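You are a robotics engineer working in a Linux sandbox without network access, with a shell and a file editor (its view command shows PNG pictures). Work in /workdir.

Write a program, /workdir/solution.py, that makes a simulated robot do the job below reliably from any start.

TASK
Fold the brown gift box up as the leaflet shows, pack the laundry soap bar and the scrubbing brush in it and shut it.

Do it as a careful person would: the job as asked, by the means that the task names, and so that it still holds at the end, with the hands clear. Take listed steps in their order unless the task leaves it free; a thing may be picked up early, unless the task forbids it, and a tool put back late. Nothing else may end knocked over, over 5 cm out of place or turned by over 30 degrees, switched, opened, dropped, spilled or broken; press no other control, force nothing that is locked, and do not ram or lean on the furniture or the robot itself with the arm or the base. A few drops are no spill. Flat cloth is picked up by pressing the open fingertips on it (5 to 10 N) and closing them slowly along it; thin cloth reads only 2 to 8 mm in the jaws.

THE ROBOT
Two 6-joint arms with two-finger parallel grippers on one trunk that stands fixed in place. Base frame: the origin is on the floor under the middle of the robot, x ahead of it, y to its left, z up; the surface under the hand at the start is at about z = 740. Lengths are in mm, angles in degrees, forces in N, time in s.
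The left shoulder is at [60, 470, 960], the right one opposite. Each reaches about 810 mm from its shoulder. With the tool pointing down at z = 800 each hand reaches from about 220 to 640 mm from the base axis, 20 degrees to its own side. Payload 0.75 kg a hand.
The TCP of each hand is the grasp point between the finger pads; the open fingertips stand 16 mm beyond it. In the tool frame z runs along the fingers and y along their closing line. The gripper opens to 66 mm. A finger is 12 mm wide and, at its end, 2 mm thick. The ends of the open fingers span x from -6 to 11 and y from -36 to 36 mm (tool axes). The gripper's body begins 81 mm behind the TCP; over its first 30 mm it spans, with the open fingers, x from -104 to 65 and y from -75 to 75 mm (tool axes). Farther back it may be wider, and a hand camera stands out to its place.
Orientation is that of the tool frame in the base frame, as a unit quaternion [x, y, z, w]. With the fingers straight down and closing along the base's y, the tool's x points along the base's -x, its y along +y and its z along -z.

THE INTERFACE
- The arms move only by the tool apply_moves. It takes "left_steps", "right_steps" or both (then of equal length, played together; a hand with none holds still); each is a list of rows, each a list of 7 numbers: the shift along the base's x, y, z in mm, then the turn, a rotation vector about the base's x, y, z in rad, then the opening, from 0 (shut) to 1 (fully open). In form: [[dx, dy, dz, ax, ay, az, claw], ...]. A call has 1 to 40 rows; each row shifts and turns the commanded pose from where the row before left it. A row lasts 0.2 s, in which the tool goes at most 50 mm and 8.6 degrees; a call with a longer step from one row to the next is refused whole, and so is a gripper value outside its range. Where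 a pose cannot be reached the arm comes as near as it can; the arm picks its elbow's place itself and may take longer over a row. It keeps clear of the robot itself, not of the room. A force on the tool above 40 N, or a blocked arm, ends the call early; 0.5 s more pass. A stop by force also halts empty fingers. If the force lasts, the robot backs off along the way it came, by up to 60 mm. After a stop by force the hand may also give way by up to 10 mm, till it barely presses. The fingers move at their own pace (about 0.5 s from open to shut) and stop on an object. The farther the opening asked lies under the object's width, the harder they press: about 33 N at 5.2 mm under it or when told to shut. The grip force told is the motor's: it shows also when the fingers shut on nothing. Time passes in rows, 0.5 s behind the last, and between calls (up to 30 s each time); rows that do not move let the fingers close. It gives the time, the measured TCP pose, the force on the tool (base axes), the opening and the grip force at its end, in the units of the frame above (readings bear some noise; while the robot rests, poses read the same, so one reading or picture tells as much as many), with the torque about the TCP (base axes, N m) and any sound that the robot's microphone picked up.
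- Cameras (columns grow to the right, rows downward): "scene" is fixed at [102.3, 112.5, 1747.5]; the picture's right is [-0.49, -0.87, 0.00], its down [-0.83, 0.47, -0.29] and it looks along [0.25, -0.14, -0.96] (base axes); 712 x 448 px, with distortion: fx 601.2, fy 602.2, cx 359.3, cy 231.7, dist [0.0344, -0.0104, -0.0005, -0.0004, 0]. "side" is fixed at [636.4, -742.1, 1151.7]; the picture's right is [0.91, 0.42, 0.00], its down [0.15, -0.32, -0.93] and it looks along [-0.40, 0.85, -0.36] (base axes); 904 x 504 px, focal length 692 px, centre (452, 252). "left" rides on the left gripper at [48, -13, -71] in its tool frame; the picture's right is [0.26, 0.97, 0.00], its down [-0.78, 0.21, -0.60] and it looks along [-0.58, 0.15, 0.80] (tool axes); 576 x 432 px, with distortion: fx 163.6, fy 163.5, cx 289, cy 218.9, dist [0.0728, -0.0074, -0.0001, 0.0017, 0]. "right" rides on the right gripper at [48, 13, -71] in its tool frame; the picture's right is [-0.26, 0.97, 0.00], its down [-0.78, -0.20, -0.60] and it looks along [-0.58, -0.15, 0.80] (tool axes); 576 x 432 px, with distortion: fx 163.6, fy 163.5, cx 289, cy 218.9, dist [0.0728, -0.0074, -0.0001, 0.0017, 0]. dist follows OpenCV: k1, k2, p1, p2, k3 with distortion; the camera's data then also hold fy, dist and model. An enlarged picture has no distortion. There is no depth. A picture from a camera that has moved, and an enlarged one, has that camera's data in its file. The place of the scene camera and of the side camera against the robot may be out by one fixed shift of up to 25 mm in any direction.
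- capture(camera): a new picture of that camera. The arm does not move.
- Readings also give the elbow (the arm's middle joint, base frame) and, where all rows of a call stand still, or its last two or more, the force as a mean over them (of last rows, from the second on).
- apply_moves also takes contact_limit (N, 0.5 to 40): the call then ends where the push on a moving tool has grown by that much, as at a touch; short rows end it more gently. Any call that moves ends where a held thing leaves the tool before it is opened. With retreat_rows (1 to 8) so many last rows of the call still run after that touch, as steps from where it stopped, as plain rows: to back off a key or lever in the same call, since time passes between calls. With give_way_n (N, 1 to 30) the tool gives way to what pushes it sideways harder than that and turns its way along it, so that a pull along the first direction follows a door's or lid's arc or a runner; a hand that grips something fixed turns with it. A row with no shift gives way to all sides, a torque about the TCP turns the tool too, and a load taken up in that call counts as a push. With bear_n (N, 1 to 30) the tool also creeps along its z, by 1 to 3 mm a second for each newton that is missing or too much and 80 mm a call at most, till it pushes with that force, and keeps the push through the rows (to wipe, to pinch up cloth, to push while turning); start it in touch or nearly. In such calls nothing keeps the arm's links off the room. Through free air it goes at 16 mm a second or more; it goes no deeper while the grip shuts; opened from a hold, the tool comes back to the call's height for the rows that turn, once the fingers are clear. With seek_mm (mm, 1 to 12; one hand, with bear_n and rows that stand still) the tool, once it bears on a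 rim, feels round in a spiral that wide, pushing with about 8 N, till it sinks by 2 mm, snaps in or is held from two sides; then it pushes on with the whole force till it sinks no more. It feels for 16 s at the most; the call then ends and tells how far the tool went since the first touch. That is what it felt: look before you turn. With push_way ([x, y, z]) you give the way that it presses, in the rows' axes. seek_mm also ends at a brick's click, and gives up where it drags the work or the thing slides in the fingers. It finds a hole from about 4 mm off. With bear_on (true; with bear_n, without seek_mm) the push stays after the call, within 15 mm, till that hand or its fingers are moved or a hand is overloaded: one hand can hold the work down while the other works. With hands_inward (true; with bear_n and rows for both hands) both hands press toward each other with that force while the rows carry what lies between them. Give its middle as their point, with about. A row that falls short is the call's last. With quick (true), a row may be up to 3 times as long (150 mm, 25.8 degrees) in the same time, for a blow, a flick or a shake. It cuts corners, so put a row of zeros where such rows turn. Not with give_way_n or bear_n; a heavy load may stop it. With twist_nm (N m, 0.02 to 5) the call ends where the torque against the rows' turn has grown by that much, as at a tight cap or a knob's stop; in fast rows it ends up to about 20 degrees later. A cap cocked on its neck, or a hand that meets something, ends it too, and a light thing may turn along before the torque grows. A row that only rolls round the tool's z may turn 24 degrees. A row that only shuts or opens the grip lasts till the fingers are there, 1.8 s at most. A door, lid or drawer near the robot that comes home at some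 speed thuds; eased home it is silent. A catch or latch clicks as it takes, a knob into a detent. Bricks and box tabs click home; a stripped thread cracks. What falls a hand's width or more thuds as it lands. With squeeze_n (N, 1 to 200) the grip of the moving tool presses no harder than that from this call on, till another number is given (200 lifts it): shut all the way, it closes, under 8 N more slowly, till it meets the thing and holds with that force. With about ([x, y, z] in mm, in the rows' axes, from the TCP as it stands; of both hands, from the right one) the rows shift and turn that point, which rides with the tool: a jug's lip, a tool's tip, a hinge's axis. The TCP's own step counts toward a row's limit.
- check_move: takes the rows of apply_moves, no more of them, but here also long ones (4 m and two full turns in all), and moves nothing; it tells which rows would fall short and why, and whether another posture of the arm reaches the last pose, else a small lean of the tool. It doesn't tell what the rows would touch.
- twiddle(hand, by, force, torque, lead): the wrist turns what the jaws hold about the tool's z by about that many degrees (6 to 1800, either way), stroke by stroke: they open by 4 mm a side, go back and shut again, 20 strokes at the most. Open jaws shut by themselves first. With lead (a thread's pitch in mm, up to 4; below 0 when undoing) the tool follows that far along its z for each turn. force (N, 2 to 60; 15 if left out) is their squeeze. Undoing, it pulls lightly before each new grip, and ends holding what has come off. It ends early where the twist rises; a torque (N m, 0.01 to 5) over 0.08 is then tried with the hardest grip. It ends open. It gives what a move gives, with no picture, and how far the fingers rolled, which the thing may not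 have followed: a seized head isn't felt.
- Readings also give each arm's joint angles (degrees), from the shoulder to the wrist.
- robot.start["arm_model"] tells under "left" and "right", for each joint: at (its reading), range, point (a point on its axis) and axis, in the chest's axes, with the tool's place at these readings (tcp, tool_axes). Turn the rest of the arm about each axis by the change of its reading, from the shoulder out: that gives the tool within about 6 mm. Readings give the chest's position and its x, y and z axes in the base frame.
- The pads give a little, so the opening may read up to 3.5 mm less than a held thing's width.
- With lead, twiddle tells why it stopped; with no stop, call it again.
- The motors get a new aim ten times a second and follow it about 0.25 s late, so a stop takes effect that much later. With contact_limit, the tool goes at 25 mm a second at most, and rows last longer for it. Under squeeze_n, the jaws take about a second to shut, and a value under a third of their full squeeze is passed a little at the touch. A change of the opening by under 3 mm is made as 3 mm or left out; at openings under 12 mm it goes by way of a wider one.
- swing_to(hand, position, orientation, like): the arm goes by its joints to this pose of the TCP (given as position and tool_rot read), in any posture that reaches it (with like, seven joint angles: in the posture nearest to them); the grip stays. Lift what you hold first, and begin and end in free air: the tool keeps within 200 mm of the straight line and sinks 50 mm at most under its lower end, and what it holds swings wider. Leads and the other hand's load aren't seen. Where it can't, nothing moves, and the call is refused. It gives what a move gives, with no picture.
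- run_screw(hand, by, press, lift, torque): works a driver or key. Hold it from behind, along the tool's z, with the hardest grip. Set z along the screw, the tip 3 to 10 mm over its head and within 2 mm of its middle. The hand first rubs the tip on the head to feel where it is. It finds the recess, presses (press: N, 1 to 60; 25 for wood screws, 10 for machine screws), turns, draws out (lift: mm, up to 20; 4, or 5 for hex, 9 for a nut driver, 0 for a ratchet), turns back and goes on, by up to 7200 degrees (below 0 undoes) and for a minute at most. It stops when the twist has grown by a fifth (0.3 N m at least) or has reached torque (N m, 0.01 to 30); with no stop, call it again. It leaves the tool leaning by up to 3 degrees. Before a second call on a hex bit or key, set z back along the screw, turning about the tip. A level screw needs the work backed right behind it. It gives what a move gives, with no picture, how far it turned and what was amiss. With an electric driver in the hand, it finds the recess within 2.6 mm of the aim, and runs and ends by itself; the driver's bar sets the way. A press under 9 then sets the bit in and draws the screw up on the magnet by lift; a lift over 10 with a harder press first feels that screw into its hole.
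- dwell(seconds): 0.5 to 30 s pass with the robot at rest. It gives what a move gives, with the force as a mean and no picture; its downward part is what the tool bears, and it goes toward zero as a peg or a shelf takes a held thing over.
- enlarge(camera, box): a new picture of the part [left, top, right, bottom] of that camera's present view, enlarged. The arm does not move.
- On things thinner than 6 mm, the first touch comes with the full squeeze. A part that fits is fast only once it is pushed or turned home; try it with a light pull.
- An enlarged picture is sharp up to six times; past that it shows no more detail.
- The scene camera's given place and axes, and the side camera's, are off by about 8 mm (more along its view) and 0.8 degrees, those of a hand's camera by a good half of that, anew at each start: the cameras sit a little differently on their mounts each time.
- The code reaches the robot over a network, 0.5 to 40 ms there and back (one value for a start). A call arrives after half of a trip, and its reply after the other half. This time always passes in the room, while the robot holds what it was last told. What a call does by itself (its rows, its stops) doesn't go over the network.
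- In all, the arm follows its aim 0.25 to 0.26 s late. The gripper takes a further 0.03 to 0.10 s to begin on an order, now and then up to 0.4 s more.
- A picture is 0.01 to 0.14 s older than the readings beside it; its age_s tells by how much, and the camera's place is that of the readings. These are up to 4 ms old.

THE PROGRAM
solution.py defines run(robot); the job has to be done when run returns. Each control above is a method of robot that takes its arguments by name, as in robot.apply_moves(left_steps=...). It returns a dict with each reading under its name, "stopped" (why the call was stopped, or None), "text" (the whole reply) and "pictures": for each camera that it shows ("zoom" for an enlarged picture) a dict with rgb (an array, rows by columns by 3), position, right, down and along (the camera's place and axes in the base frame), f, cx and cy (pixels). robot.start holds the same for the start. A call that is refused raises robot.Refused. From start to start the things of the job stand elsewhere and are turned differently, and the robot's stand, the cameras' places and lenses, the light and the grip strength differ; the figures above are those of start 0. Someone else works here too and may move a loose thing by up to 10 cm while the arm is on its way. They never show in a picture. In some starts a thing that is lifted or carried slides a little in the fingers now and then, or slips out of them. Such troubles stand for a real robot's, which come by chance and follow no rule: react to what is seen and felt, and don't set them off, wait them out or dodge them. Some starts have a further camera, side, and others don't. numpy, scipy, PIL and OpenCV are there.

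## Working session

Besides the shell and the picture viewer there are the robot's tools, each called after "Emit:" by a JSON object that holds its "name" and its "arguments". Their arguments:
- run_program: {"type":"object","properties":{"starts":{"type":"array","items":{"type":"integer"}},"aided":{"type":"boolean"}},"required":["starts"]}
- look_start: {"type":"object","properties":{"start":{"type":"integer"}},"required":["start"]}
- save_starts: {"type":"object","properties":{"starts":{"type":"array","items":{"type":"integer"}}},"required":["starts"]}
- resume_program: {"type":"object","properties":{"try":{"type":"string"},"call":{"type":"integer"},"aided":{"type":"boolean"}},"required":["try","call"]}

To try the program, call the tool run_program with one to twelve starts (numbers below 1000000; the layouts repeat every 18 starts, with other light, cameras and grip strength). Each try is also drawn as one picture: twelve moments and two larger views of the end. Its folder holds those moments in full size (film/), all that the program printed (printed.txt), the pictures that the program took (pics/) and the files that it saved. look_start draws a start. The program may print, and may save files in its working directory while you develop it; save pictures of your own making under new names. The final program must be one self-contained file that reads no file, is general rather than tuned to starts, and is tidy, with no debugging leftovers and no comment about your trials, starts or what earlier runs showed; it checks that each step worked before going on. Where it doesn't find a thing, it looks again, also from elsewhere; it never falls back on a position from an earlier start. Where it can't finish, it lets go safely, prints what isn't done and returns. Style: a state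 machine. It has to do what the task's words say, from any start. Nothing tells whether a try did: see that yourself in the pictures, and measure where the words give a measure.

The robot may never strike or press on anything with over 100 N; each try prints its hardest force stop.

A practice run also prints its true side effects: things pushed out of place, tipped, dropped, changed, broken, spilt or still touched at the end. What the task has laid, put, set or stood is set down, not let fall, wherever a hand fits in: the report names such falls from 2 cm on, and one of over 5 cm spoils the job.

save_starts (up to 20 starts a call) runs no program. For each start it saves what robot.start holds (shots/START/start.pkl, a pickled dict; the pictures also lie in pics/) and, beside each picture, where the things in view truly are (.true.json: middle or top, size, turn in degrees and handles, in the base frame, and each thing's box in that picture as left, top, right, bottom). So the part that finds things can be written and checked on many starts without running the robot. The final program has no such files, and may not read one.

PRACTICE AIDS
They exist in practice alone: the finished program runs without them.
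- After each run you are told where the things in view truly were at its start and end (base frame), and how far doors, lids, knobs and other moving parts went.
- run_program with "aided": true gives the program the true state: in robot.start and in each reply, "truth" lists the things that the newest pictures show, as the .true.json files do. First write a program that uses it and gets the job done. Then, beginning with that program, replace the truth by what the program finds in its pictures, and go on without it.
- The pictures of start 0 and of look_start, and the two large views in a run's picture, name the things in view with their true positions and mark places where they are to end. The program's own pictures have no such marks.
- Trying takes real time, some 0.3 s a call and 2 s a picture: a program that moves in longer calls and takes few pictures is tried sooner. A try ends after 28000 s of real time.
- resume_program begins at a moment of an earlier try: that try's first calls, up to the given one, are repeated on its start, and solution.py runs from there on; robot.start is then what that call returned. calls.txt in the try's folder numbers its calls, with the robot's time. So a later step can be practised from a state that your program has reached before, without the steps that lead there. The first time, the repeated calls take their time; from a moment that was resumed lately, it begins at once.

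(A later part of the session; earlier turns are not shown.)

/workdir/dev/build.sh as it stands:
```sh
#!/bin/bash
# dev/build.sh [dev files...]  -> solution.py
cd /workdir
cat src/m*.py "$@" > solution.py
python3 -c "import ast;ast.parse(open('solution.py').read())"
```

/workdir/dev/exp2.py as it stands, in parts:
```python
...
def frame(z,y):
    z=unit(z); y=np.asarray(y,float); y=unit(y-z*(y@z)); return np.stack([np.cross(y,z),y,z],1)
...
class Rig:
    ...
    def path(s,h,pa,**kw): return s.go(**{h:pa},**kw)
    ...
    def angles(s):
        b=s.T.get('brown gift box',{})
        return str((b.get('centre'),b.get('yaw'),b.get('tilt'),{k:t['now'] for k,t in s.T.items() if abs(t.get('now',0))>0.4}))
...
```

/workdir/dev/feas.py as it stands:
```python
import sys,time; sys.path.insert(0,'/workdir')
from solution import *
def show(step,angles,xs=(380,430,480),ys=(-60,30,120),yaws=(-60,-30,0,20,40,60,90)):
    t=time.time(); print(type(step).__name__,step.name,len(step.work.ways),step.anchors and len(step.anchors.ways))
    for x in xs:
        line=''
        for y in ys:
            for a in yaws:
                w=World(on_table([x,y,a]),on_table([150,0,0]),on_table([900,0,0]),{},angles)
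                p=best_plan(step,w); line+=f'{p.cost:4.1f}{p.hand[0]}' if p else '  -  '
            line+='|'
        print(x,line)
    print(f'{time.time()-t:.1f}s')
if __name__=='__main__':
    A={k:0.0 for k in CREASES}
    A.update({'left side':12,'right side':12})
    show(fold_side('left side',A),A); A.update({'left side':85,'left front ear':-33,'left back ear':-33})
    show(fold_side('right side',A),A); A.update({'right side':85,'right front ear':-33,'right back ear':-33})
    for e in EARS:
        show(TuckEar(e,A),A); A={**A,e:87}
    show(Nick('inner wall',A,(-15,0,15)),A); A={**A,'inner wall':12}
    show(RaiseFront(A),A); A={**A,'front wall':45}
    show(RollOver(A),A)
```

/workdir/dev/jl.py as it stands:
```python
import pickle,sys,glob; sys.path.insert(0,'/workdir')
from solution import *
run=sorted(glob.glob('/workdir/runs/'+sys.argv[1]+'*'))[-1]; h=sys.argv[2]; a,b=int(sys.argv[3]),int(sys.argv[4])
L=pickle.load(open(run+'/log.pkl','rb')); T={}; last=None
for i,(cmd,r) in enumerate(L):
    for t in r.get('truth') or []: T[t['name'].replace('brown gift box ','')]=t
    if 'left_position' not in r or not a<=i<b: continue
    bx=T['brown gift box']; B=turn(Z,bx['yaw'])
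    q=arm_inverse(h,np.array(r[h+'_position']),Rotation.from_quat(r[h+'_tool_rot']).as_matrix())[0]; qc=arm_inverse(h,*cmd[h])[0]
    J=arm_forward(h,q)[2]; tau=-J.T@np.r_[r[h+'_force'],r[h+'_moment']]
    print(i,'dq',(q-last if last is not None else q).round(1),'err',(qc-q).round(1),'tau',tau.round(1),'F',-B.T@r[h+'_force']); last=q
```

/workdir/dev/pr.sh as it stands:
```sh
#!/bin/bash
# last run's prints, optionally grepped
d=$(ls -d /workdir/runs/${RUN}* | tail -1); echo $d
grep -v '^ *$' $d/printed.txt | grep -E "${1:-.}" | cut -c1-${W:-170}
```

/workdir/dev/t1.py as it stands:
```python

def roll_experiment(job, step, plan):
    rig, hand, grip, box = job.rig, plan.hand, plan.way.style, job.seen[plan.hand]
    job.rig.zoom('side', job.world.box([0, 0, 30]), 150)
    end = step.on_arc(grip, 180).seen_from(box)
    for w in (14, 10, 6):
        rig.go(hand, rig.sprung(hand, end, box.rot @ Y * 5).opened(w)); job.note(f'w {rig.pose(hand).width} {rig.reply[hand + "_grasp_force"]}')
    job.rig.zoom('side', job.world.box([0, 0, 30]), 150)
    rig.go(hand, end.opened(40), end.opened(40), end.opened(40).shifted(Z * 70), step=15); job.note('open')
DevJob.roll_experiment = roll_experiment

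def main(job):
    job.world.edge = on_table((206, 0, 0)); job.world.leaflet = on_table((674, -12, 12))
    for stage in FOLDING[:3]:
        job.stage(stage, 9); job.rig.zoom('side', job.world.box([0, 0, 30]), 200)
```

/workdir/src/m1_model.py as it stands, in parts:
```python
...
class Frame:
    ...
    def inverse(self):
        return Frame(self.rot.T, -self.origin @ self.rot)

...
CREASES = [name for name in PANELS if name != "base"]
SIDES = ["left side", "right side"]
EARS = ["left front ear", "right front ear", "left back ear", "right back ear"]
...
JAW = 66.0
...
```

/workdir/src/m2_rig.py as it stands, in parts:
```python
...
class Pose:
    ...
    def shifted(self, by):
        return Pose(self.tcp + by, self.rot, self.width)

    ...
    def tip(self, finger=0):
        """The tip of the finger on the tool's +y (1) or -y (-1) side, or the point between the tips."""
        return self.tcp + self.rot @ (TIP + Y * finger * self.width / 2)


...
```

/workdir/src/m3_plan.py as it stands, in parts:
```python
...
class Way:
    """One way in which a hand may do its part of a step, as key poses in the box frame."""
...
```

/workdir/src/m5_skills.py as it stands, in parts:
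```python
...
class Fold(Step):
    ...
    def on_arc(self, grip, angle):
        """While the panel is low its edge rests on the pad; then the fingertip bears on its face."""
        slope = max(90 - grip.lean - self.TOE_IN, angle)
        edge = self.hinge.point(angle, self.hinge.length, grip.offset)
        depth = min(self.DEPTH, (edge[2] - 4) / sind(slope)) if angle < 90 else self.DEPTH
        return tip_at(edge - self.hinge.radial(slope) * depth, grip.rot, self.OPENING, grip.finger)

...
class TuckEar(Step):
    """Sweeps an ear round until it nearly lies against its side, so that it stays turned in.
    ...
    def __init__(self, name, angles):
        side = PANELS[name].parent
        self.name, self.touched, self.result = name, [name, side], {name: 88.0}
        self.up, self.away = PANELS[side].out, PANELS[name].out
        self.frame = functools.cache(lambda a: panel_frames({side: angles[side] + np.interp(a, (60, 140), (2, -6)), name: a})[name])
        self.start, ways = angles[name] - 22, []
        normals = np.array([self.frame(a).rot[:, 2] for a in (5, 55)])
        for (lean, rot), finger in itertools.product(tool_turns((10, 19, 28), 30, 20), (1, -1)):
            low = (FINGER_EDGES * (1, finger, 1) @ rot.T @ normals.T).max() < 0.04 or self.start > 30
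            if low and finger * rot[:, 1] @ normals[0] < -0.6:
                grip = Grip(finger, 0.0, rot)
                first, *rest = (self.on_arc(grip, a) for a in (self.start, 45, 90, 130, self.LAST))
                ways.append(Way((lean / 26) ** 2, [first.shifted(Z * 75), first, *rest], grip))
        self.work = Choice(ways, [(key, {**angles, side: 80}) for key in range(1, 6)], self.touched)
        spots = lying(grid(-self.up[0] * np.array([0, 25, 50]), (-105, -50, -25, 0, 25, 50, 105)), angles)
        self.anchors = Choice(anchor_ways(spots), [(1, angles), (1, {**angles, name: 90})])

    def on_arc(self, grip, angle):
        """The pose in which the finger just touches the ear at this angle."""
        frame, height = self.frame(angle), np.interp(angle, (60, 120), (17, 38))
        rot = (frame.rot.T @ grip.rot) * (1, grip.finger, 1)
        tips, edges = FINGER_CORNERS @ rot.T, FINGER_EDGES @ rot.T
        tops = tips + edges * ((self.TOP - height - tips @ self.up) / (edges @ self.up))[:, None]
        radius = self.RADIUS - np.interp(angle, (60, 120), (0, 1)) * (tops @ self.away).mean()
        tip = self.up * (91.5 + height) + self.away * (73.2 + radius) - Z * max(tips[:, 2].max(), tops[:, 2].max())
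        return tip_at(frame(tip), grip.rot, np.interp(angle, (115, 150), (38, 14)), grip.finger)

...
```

```bash
cd /workdir && python3 - <<'E'
p='src/m5_skills.py'; s=open(p).read()
s=s.replace('''                ways.append(Way((lean / 26) ** 2, [first.shifted(Z * 75), first, *rest], grip))
''','''                if min(inside(first.tip(-finger) - rot[:, 2] * above)[2] for above in (0, 38)) > 12:
                    ways.append(Way((lean / 26) ** 2, [first.shifted(Z * 75), first, *rest], grip))
''').replace('''        normals = np.array([self.frame(a).rot[:, 2] for a in (5, 55)])
''','''        normals = np.array([self.frame(a).rot[:, 2] for a in (5, 55)])
        inside = self.frame(min(0, angles[name])).inverse()
''').replace("np.interp(angle, (115, 150), (38, 14))","np.interp(angle, (0, 60, 115, 150), (JAW, 40, 40, 14))").replace("self.start, ways = angles[name] - 22, []","self.start, ways = angles[name] - 17, []")
open(p,'w').write(s)
E
dev/build.sh dev/harness.py dev/t1.py && timeout 250 python3 - <<'E'
import sys; sys.path.insert(0,'/workdir/dev')
from feas import *
A={k:0.0 for k in CREASES}; A.update({s:85 for s in SIDES}); A.update({e:-33 for e in EARS})
for e in EARS[1:3]:
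    t=time.time(); st=TuckEar(e,A); show(st,A); A={**A,e:87}
w=st.work.ways[0]
for a in (-50,-20,10,45,70,90,110,130,150,168): p=st.on_arc(w.style,a); print(a,p.tip(w.style.finger),p.tip(-w.style.finger))
E
```

```text
TuckEar right front ear 32 3505
380  1.5r 1.3r 0.9r 2.2r  -    -   4.0l| 1.3r 1.2r 1.9r  -    -    -   1.4l| 1.5r 2.2r  -    -    -   3.5l 2.0l|
430  2.1r 1.5r 1.5r  -    -    -    -  | 1.4r 1.4r 3.5r  -    -    -   2.8l| 2.2r 3.4r  -    -    -    -   2.3l|
480  3.0r 2.0r 4.3r  -    -    -    -  | 1.9r 2.6r  -    -    -    -    -  | 2.9r  -    -    -    -    -   4.7l|
1.4s
TuckEar left back ear 32 2974
380  1.6l 1.2l 1.9l  -    -    -   2.9r| 1.2l 1.6l 1.9l  -    -    -   2.1r| 2.2l 2.1l 2.7l  -    -    -   2.0r|
430  2.2l 1.2l 1.2l 2.7l 3.9r 4.2r 3.6r| 1.2l 1.6l 1.3l 2.8l 3.8r 2.7r 2.1r| 2.3l 2.2l 3.1l 3.7l 6.6l 3.7r 2.6r|
480  3.5l 2.0l 1.5l 2.6l 3.7r 4.1r 4.1r| 1.8l 2.0l 1.6l 3.2l 4.3r 3.5r 2.3r| 2.8l 2.7l 3.0l 4.3l  -    -   2.8r|
5.4s
-50 [-139.4   85.5   15.9] [-74.8  74.2  23.3]
-20 [-115.6  111.6   17.2] [-51.  100.2  24.6]
10 [-86.2 116.8  18.7] [-25.8 106.2  25.6]
45 [-64.7 107.7  19.8] [-19.2  99.7  25.1]
70 [-53.7  97.8  24.6] [-14.6  90.9  29.1]
90 [-46.5  84.8  33.8] [-7.4 77.9 38.3]
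110 [-45.7  67.8  42.7] [-6.6 61.  47.2]
130 [-52.3  51.   46.9] [-24.   46.   50.2]
150 [-63.5  36.6  45.5] [-49.8  34.2  47.1]
168 [-77.5  27.7  42.8] [-63.8  25.3  44.4]
```

Emit:
{"name": "resume_program", "arguments": {"try": "033_start15", "call": 97, "aided": true}}

```text
start 15: the program ran to its end; ended at 219 s after 68 calls; force stops 1, the hardest at 43 N; side effects: gift box lid is still touched; picture: runs/034_start15/film.png
truly, at the start (base frame, mm): brown gift box middle [398.0, 58.0, 741.0], turned 38.0 degrees; laundry soap bar middle [357.0, -330.0, 754.0], turned 12.0 degrees; brown gift box inside top [397.0, 60.0, 743.0], turned 38.0 degrees; scrubbing brush middle [336.0, -225.0, 755.0], turned 8.0 degrees; brown gift box back wall middle [333.0, 141.0, 741.0], turned to -0.0 degrees (shut 90.0, open 0.0); brown gift box left back ear middle [240.0, 65.0, 741.0], turned to 0.0 degrees (shut 90.0, open 0.0); brown gift box left side middle [303.0, -16.0, 741.0], turned to 0.0 degrees (shut 90.0, open 0.0); brown gift box lid middle [271.0, 220.0, 741.0], turned to -0.0 degrees (shut 90.0, open 0.0); brown gift box right back ear middle [429.0, 213.0, 741.0], turned to 0.0 degrees (shut 90.0, open 0.0); brown gift box right side middle [493.0, 133.0, 741.0], turned to -0.0 degrees (shut 90.0, open 0.0); brown gift box left lid wing middle [184.0, 156.0, 741.0], turned to 0.0 degrees (shut 90.0, open 0.0); brown gift box left front ear middle [367.0, -96.0, 741.0], turned to -0.0 degrees (shut 90.0, open 0.0); brown gift box front wall middle [463.0, -24.0, 741.0], turned to -0.0 degrees (shut 90.0, open 0.0); brown gift box right lid wing middle [355.0, 290.0, 741.0], turned to 0.0 degrees (shut 90.0, open 0.0); brown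 gift box wall top middle [483.0, -50.0, 741.0], turned to -0.0 degrees (shut 90.0, open 0.0); brown gift box right front ear middle [556.0, 52.0, 741.0], turned to -0.0 degrees (shut 90.0, open 0.0)
truly, at the end (base frame, mm): brown gift box middle [402.0, 64.0, 742.0], turned 39.0 degrees; laundry soap bar middle [357.0, -330.0, 754.0], turned 12.0 degrees; brown gift box inside top [401.0, 66.0, 743.0], turned 39.0 degrees; scrubbing brush middle [336.0, -225.0, 755.0], turned 8.0 degrees; brown gift box right lid wing middle [353.0, 294.0, 742.0], turned to 0.1 degrees (shut 90.0, open 0.0); brown gift box lid middle [271.0, 223.0, 741.0], turned to 0.0 degrees (shut 90.0, open 0.0); brown gift box inner wall middle [509.0, -66.0, 742.0], turned to 0.0 degrees (shut 90.0, open 0.0); brown gift box lid flap middle [211.0, 296.0, 742.0], turned to 0.1 degrees (shut 90.0, open 0.0); brown gift box wall top middle [489.0, -42.0, 742.0], turned to 0.5 degrees (shut 90.0, open 0.0); brown gift box front wall middle [469.0, -17.0, 742.0], turned to -0.0 degrees (shut 90.0, open 0.0); brown gift box left front ear middle [396.0, -36.0, 775.0], turned to 89.3 degrees (shut 90.0, open 0.0); brown gift box right front ear middle [550.0, 59.0, 767.0], turned to -31.7 degrees (shut 90.0, open 0.0); brown gift box back wall middle [335.0, 146.0, 742.0], turned to -0.0 degrees (shut 90.0, open 0.0); brown gift box left lid wing middle [185.0, 156.0, 742.0], turned to 0.0 degrees (shut 90.0, open 0.0); brown gift box right back ear middle [408.0, 162.0, 774.0], turned to 92.1 degrees (shut 90.0, open 0.0); brown gift box left side middle [327.0, 3.0, 770.0], turned to 79.6 degrees (shut 90.0, open 0.0)
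truly, parts that move: brown gift box back wall turns from 90 (shut) to 0 (open) degrees: -0 at the start, -1.2 to 0.3 on the way, -0 at the end; brown gift box left back ear turns from 90 (shut) to 0 (open) degrees: 0 at the start, -46.7 to 0.4 on the way, -25.3 at the end; brown gift box left side turns from 90 (shut) to 0 (open) degrees: 0 at the start, 0 to 152.2 on the way, 79.6 at the end; brown gift box lid turns from 90 (shut) to 0 (open) degrees: -0 at the start, -0.2 to -0 on the way, 0 at the end; brown gift box right back ear turns from 90 (shut) to 0 (open) degrees: 0 at the start, -56.9 to 172 on the way, 92.1 at the end; brown gift box right side turns from 90 (shut) to 0 (open) degrees: -0 at the start, -0 to 155.7 on the way, 81.2 at the end; brown gift box left lid wing turns from 90 (shut) to 0 (open) degrees: 0 at the start, 0 to 0 on the way, 0 at the end; brown gift box left front ear turns from 90 (shut) to 0 (open) degrees: -0 at the start, -46.8 to 172 on the way, 89.3 at the end
```

```bash
cd /workdir; W=150 dev/pr.sh | grep -v -E '^   (slide|bent|level)'
```

```text
/workdir/runs/034_start15
== TuckEar left front ear right cost 1.2 z 3,2,-9 tip -96,-106,24 anchor 25,25,3 -1,-2,-10
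   lag [ -4.  -2. -17.] tip -102,-116,34 F 6,-1,-2 A -1,1,-29 t=134 #14 (402,62,40) ls=84 lfe=-11.2 lbe=-25.5 rs=85 rfe=-33.5 rbe=-33.5
   lag [ -2.  -3. -14.] tip -84,-116,32 F 6,1,-2 A -0,1,-29 t=135 #15 (402,62,40) ls=84 lfe=9 lbe=-25.5 rs=85 rfe=-33.5 rbe=-33.5
   lag [ -0.  -3. -13.] tip -68,-109,32 F 7,2,-2 A 1,-1,-26 t=136 #16 (402,62,40) ls=84 lfe=32 lbe=-25.5 rs=85 rfe=-33.5 rbe=-33.5
   lag [  2.  -5. -11.] tip -55,-96,33 F 7,2,-2 A -1,-1,-26 t=137 #17 (402,62,40) ls=85 lfe=57 lbe=-25.5 rs=85 rfe=-33.5 rbe=-33.5
   lag [  6.  -6. -10.] tip -44,-80,45 F 7,2,-2 A -0,-1,-27 t=138 #18 (402,62,40) ls=82 lfe=82 lbe=-25.5 rs=85 rfe=-33.5 rbe=-33.5
   lag [ 6. -3. -3.] tip -46,-58,49 F 4,3,1 A -0,0,-28 t=139 #19 (402,62,40) ls=80 lfe=112 lbe=-25.5 rs=85 rfe=-33.5 rbe=-33.5
   lag [ 5. -2.  4.] tip -60,-38,43 F -9,-1,2 A -1,-0,-26 t=140 #20 (402,62,40) ls=79 lfe=149 lbe=-25.5 rs=85 rfe=-33.5 rbe=-33.5
   lag [-3.  2. -0.] tip -76,-32,43 F -10,-1,2 A -0,0,-28 t=141 #21 (402,62,40) ls=79 lfe=172 lbe=-25.4 rs=85 rfe=-33.5 rbe=-33.5
   lag [-3.  3. -1.] tip -77,-33,44 F -8,-0,1 A -1,-1,-27 t=142 #22 (402,62,40) ls=79 lfe=172 lbe=-25.4 rs=85 rfe=-33.5 rbe=-33.5
   done t=148 #26 (400,63,40) ls=79 lfe=91 lbe=-25.2 rs=85 rfe=-33.5 rbe=-33.5
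== TuckEar right back ear left cost 1.3 z -3,-2,-9 tip 102,98,25 anchor -50,-25,3 2,1,-10
   lag [ 7.  1. -1.] tip 106,116,18 F -3,6,3 A -2,-0,-29 t=160 #35 (402,66,40) ls=79 lfe=89 lbe=-25.2 rs=85 rfe=-33.5 rbe=-7.9
   lag [ 4.  2. -2.] tip 89,118,20 F -3,5,3 A -3,-0,-30 t=161 #36 (402,66,40) ls=79 lfe=89 lbe=-25.2 rs=85 rfe=-33.5 rbe=21
   lag [ 3. -1. -2.] tip 72,116,22 F -1,1,2 A -3,0,-28 t=162 #37 (402,66,40) ls=79 lfe=89 lbe=-25.2 rs=86 rfe=-33.5 rbe=40
   lag [ 1.  1. -9.] tip 57,102,29 F 1,-5,-1 A -3,0,-29 t=163 #38 (402,66,40) ls=79 lfe=89 lbe=-25.2 rs=82 rfe=-33.5 rbe=67
   lag [-1. -2. -4.] tip 47,92,37 F 0,-4,1 A -3,-0,-29 t=164 #39 (402,66,40) ls=79 lfe=89 lbe=-25.2 rs=82 rfe=-33.5 rbe=83
   lag [-3. -3. -8.] tip 46,67,52 F 1,-6,-1 A -3,0,-29 t=165 #40 (402,66,40) ls=79 lfe=89 lbe=-25.2 rs=82 rfe=-33.5 rbe=106
   lag [-3. -3. -6.] tip 60,43,53 F 1,-5,-0 A -3,-0,-27 t=166 #41 (402,66,40) ls=79 lfe=89 lbe=-25.2 rs=82 rfe=-33.5 rbe=51
   lag [-2. -6. -4.] tip 81,31,47 F 2,-5,-1 A -4,-0,-28 t=167 #42 (402,66,40) ls=79 lfe=89 lbe=-25.2 rs=82 rfe=-33.5 rbe=51
   lag [-3. -5. -4.] tip 81,31,47 F 3,-6,-0 A -3,-1,-30 t=168 #43 (402,66,40) ls=79 lfe=89 lbe=-25.2 rs=82 rfe=-33.5 rbe=51
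   done t=174 #47 (401,65,40) ls=79 lfe=89 lbe=-25.2 rs=82 rfe=-33.5 rbe=51
== TuckEar right back ear left cost 2.3 z 2,0,-10 tip 63,97,17 anchor -25,-105,3 2,1,-10
   lag [ 1.  5. -1.] tip 55,97,24 F -1,-7,-1 A 3,0,-28 t=189 #55 (402,66,40) ls=79 lfe=89 lbe=-25.2 rs=85 rfe=-33.5 rbe=71
   lag [-1.  1. -1.] tip 55,83,35 F 0,-7,-0 A 2,-1,-28 t=190 #56 (402,66,40^1) fw=0.7 bw=-1.1 ls=79 lfe=89 lbe=-25.2 rs=83 rfe=-33.5 rbe=91
   lag [-0. -2.  1.] tip 59,65,44 F 0,-7,-1 A 4,0,-27 t=190 #57 (402,66,40^1) fw=0.8 bw=-1.2 ls=79 lfe=89 lbe=-25.2 rs=83 rfe=-33.5 rbe=118
   lag [-1. -2.  1.] tip 71,43,45 F 1,-7,-1 A 3,-1,-28 t=191 #58 (402,66,40^1) bw=-0.7 ls=79 lfe=89 lbe=-25.2 rs=82 rfe=-33.5 rbe=152
   lag [ 1. -1.  0.] tip 84,30,42 F 3,-10,-4 A 7,1,-25 t=192 #59 (403,67,40) ls=79 lfe=89 lbe=-25.2 rs=81 rfe=-32.2 rbe=172
   lag [ 0. -1.  1.] tip 84,29,42 F 3,-10,-3 A 9,0,-25 t=193 #60 (403,67,40) ls=79 lfe=89 lbe=-25.2 rs=81 rfe=-32.2 rbe=172
   done t=199 #64 (402,64,39) ls=80 lfe=89 lbe=-25.3 rs=81 rfe=-31.7 rbe=92
== Slide 367,60,333 cpu 20
   NOTE stops so far: 1, the hardest at 43 N
   NOTE stopped in row 5 (left hand): the force on the tool passed its limit at 43 N (the readings are from after the stop); the commanded pose is now
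   ~~~~~~~~~~~~^^^^^^^^^^^^^^^^^^^^^^^^^^^^^^^^^^^^^^^^^^^^^^^^^^^^^^^^^^^^^^^^^^^^^^
  File "solution.py", line 402, in press_on
    self.go(hand, pose.shifted(-Z * 2), self.sprung(hand, pose.shifted(-Z * 2), -14 * Z), step=5)
    ~~~~~~~^^^^^^^^^^^^^^^^^^^^^^^^^^^^^^^^^^^^^^^^^^^^^^^^^^^^^^^^^^^^^^^^^^^^^^^^^^^^^^^^^^^^^^
  File "solution.py", line 351, in go
    self.move({hand: poses}, **options)
    ~~~~~~~~~^^^^^^^^^^^^^^^^^^^^^^^^^^
  File "solution.py", line 348, in move
    raise Trouble(reply["stopped"])
<run_path>.Trouble: stopped in row 5 (left hand): the force on the tool passed its limit at 43 N (the readings are from after the stop); the commanded
END t=219 #68 (402,64,39) ls=80 lfe=89 lbe=-25.3 rs=81 rfe=-31.7 rbe=92
```

```bash
cd /workdir && python3 dev/jl.py 034 right 0 24 | cut -c1-200; echo; python3 dev/jl.py 034 left 26 44 | cut -c1-200; echo;  python3 dev/jl.py 034 left 63 70 | cut -c1-200
```

```text
0 dq [ 59.1  28.1  97.4 -15.1  34.1 122.2] err [0. 0. 0. 0. 0. 0.] tau [-0.4 -1.   0.9 -0.   0.9 -0. ] F [-4.5 -2.1  3.4]
3 dq [-13.3  -0.5  -3.1  26.8   7.5 -25.2] err [-0.2 -0.1 -0.7 -0.1  0.4 -0.3] tau [ 0.2 -1.  -0.5  0.1  0.1  0. ] F [-0.3  0.3  2.3]
4 dq [-0.  -0.1 -0.7  0.2  0.8 -0.1] err [-0.2  0.   0.  -0.3 -0.4 -0.1] tau [-0.2 -1.7 -0.8  0.   0.1  0. ] F [-0.6 -0.5  3.8]
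5 dq [-0.  0. -0. -0.  0. -0.] err [-0.1  0.   0.1 -0.3 -0.4 -0.1] tau [ 0.2 -1.9 -1.2  0.1 -0.1  0. ] F [0.1 0.4 4.1]
6 dq [0. 0. 0. 0. 0. 0.] err [-0.1  0.   0.1 -0.3 -0.4 -0.1] tau [-0.1 -2.3 -1.3  0.  -0.1 -0. ] F [-0.1 -0.4  4.8]
7 dq [-0.  0. -0.  0.  0. -0.] err [-0.1  0.   0.1 -0.3 -0.4 -0.1] tau [-0.7 -1.4 -0.6 -0.1  0.1  0. ] F [-0.5 -1.4  3.3]
8 dq [0. 0. 0. 0. 0. 0.] err [-0.1  0.   0.1 -0.3 -0.4 -0.1] tau [ 0.1 -2.  -0.9  0.1  0.1 -0. ] F [-0.8 -0.1  4.3]
9 dq [0. 0. 0. 0. 0. 0.] err [-0.1  0.   0.1 -0.3 -0.4 -0.1] tau [-0.2 -1.7 -0.8 -0.   0.   0. ] F [-0.7 -0.6  3.8]
10 dq [0. 0. 0. 0. 0. 0.] err [-0.1  0.   0.1 -0.3 -0.4 -0.1] tau [-0.1 -1.3 -0.6  0.   0.1  0. ] F [-0.4 -0.3  3. ]
11 dq [ 0. -0. -0. -0.  0.  0.] err [-0.1  0.   0.1 -0.3 -0.4 -0.1] tau [ 0.2 -1.7 -0.9  0.1  0.  -0. ] F [-0.4  0.2  3.7]
12 dq [  0.1   6.3   2.2   3.1 -10.   -4. ] err [-0.2  2.2 -0.  -0.2 -0.7 -0.1] tau [-0.3  0.9  0.8 -0.   0.2  0.1] F [-1.2 -0.6 -1.5]
13 dq [-2.5  2.9 -5.4  0.5  2.6 -2. ] err [-0.1  1.9 -0.6 -0.9 -0.3  0.6] tau [-0.6  0.  -1.5 -0.  -0.8 -0. ] F [ 5.7 -0.6 -1.5]
14 dq [-0.   2.8 -4.9 -1.1  2.2  1.1] err [ 0.2  1.8 -0.8 -0.5  0.   0.1] tau [ 0.2  0.2 -1.5  0.1 -0.9 -0. ] F [ 6.4  0.9 -2.1]
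15 dq [ 0.8  2.  -3.7 -0.7  1.7  1.2] err [ 0.5  1.8 -0.9 -0.5  0.2  0.5] tau [ 0.4  0.1 -1.7  0.2 -1.  -0. ] F [ 6.9  1.5 -2.1]
16 dq [ 1.4  1.7 -3.1 -0.8  1.1  2.1] err [ 0.7  1.8 -1.1 -0.5  0.7  0.5] tau [ 0.4 -0.2 -1.9  0.2 -1.1  0. ] F [ 7.1  1.8 -1.6]
17 dq [ 1.7  1.5 -5.5 -1.9  4.4  3.3] err [ 0.4  1.6 -0.7 -0.   0.1  0. ] tau [ 0.6  0.1 -1.7  0.3 -1.1  0. ] F [ 7.2  2.2 -2. ]
18 dq [ 2.4  0.1 -1.2 -1.2  1.2  3.1] err [ 0.5  1.1 -0.9 -0.2  0.7  0.5] tau [ 1.2 -0.9 -1.4  0.4 -0.6  0. ] F [3.7 2.9 0.8]
19 dq [ 2.9 -2.2  5.8 -0.8 -3.3  3.3] err [ 0.3  0.1 -0.1 -0.2  0.3  0.3] tau [ 0.9  0.   2.2  0.1  1.5 -0. ] F [-9.2 -0.8  2.2]
20 dq [ 1.3 -2.9  5.9 -0.8 -3.   2. ] err [ 0.4  0.1  0.5 -0.1 -0.4  0.3] tau [ 0.9  0.1  2.6  0.1  1.6 -0. ] F [-10.   -1.2   2.4]
21 dq [ 0.  -0.1  0.1 -0.2 -0.   0.2] err [ 0.5  0.2  0.4  0.1 -0.4  0.1] tau [1.  0.5 2.2 0.2 1.2 0. ] F [-7.8 -0.3  1. ]
22 dq [ -6.9   1.4 -14.7   1.5  14.2  -6.2] err [-0.  -0.6 -0.1 -0.3  0.1  0.2] tau [-0.3 -2.1 -1.  -0.   0.  -0. ] F [-0.6 -0.8  4. ]
23 dq [ 0.  -0.  -0.2  0.   0.1  0. ] err [-0.1 -0.5  0.1 -0.3  0.1  0.1] tau [-0.6 -1.8 -0.8 -0.1  0.1  0. ] F [-0.7 -1.1  3.5]

26 dq [ 27.8  25.2  99.7  22.2  55.3 136.3] err [-0.1 -1.2 -0.   0.7  0.6 -0.2] tau [ 0.3 -0.5  1.7 -0.1  1.4  0. ] F [-2.1  6.1  3.1]
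27 dq [-0.1 -1.3  0.2  1.   0.6  0.2] err [-0.1  0.  -0.2 -0.3 -0.  -0.4] tau [ 0.5 -0.5  1.3  0.   1.2  0. ] F [-2.3  4.9  2.7]
28 dq [ 0.   0.  -0.  -0.   0.1  0.1] err [-0.1  0.  -0.2 -0.3 -0.1 -0.5] tau [-0.1 -0.5  1.2 -0.1  1.1  0. ] F [-0.9  4.9  2.8]
29 dq [0. 0. 0. 0. 0. 0.] err [-0.1  0.  -0.2 -0.3 -0.1 -0.5] tau [ 0.9 -0.7  1.1  0.3  1.3  0. ] F [-3.2  4.3  3.3]
30 dq [0. 0. 0. 0. 0. 0.] err [-0.1  0.  -0.2 -0.3 -0.1 -0.5] tau [-0.2 -0.7  0.9 -0.1  1.   0. ] F [-0.6  4.3  3.1]
31 dq [0. 0. 0. 0. 0. 0.] err [-0.1  0.  -0.2 -0.3 -0.1 -0.5] tau [ 0.2 -0.7  1.   0.   1.1  0. ] F [-1.5  4.6  3.2]
32 dq [0. 0. 0. 0. 0. 0.] err [-0.1  0.  -0.2 -0.3 -0.1 -0.5] tau [ 0.3 -0.6  1.4 -0.   1.3  0. ] F [-2.   5.5  3.1]
33 dq [-0.1  7.   2.6  3.8 -9.7 -6.2] err [ 0.   1.9 -0.6 -0.3 -0.5 -0.2] tau [ 0.1  0.9  0.8 -0.1  0.1  0. ] F [-0.7  1.1 -1.9]
34 dq [ 2.1 -2.1  6.9  2.  -3.4 -0.8] err [ 0.5  0.6 -0.6 -0.4 -0.2 -0.1] tau [ 0.5 -0.2  2.  -0.1  1.2  0. ] F [-2.7  6.2  3.2]
35 dq [ 2.6 -1.4  2.2  0.2 -1.9  1.9] err [ 0.3  0.5 -0.3  0.4 -0.6 -0.7] tau [ 0.6 -0.5  1.6  0.   1.   0.1] F [-2.7  5.4  3.4]
36 dq [ 1.4 -0.1  0.3  0.7 -0.8  0.9] err [ 0.7  0.8 -0.9 -0.1 -0.5  0.2] tau [ 0.5 -0.5  0.1  0.2  0.2  0. ] F [-1.4  0.9  1.5]
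37 dq [ 2.2  0.3 -2.1 -0.7 -0.4  3. ] err [ 0.2  1.8 -1.3  0.1  0.1 -0.4] tau [ 0.  -0.2 -1.6  0.2 -0.8 -0.1] F [ 0.7 -4.9 -1.2]
38 dq [ 1.9 -0.  -2.2 -1.7  1.4  4.6] err [ 0.3  1.3 -1.4  0.1  0.4 -0.8] tau [ 0.1 -0.9 -1.6  0.2 -0.5 -0.1] F [ 0.2 -3.7  1.1]
39 dq [ 0.8  1.1 -6.1 -2.3  3.8  3.6] err [ 0.2  1.7 -1.4  0.1  0.3 -0.5] tau [-0.3 -0.3 -2.1  0.1 -1.1 -0.1] F [ 1.5 -6.5 -1.3]
40 dq [-2.3  4.5 -8.  -0.8  4.  -0.4] err [-0.   1.6 -1.5 -0.7  0.7  0. ] tau [-0.  -0.5 -1.8  0.2 -0.9 -0. ] F [ 0.8 -5.5 -0.5]
41 dq [-2.5  3.8 -5.8 -1.1  2.9 -0.8] err [-0.1  1.6 -1.7 -0.5  0.8 -0.2] tau [-0.5 -0.5 -1.8  0.1 -1.  -0.1] F [ 2.1 -5.4 -0.7]
42 dq [-0.   0.1 -0.2 -0.   0.1 -0.1] err [-0.1  1.4 -1.4 -0.4  0.6 -0.1] tau [-0.8 -0.6 -2.   0.  -1.1 -0. ] F [ 2.6 -5.7 -0.4]
43 dq [  4.8 -15.9  16.1  -0.1  -0.1   4.3] err [-0.   0.  -0.9 -0.2  0.2 -0.3] tau [ 0.  -1.3 -1.   0.1 -0.  -0. ] F [ 0.2 -0.8  3.1]

63 dq [ 49.2  31.5  87.5 -11.6  62.8  54.3] err [-0.1 -1.7 -0.1  0.4  0.2 -0.1] tau [-0.1 -1.5 -0.5 -0.1  0.4 -0. ] F [0.1 0.9 3.8]
64 dq [-10.8 -24.2  42.7  12.3 -19.8 -67.9] err [-0.1 -0.7  1.  -0.7 -0.9  0.9] tau [-0.3  0.   1.9 -0.1  1.1  0. ] F [-0.5  5.8  2.1]
65 dq [ -0.    9.5   1.6   0.4 -11.8  -0.3] err [-0.1  0.5  1.1 -1.1 -1.5  1.2] tau [-0.   1.2  1.1  0.   0.2  0. ] F [-0.4  1.6 -3.4]
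66 dq [-0.1  0.6  1.3 -0.6 -1.8  0.7] err [ 0.  -0.1 -0.1 -0.5  0.3  0.5] tau [-0.1  1.   1.1 -0.   0.2 -0. ] F [-0.1  2.  -2.6]
67 dq [-0.2  1.3  0.3  0.1 -1.9 -0.3] err [ 0.2  1.7  0.1 -0.6  0.   0.8] tau [ 0.4  0.1 -0.9  0.2 -0.4  0. ] F [-0.9 -3.1 -1.7]
```

```bash
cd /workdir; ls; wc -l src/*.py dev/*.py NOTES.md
```

```text
NOTES.md
dev
pics
runs
shots
solution.py
src
start0
  260 src/m1_model.py
  146 src/m2_rig.py
  198 src/m3_plan.py
  349 src/m5_skills.py
  124 src/m6_slide.py
   88 src/m7_job.py
   14 dev/creep.py
   21 dev/dry.py
   19 dev/e1.py
   34 dev/e2.py
   35 dev/e3.py
   23 dev/e4.py
   43 dev/e5.py
   20 dev/e6.py
   10 dev/e7.py
  102 dev/exp2.py
   68 dev/exp_lib.py
   23 dev/feas.py
   20 dev/handview.py
   71 dev/harness.py
   23 dev/id1.py
   15 dev/id2.py
   16 dev/id3.py
   11 dev/jl.py
   27 dev/kin.py
   12 dev/lg.py
   19 dev/mont.py
   15 dev/t1.py
   39 dev/t2.py
   13 dev/top.py
   25 dev/util.py
   31 NOTES.md
 1914 total
```

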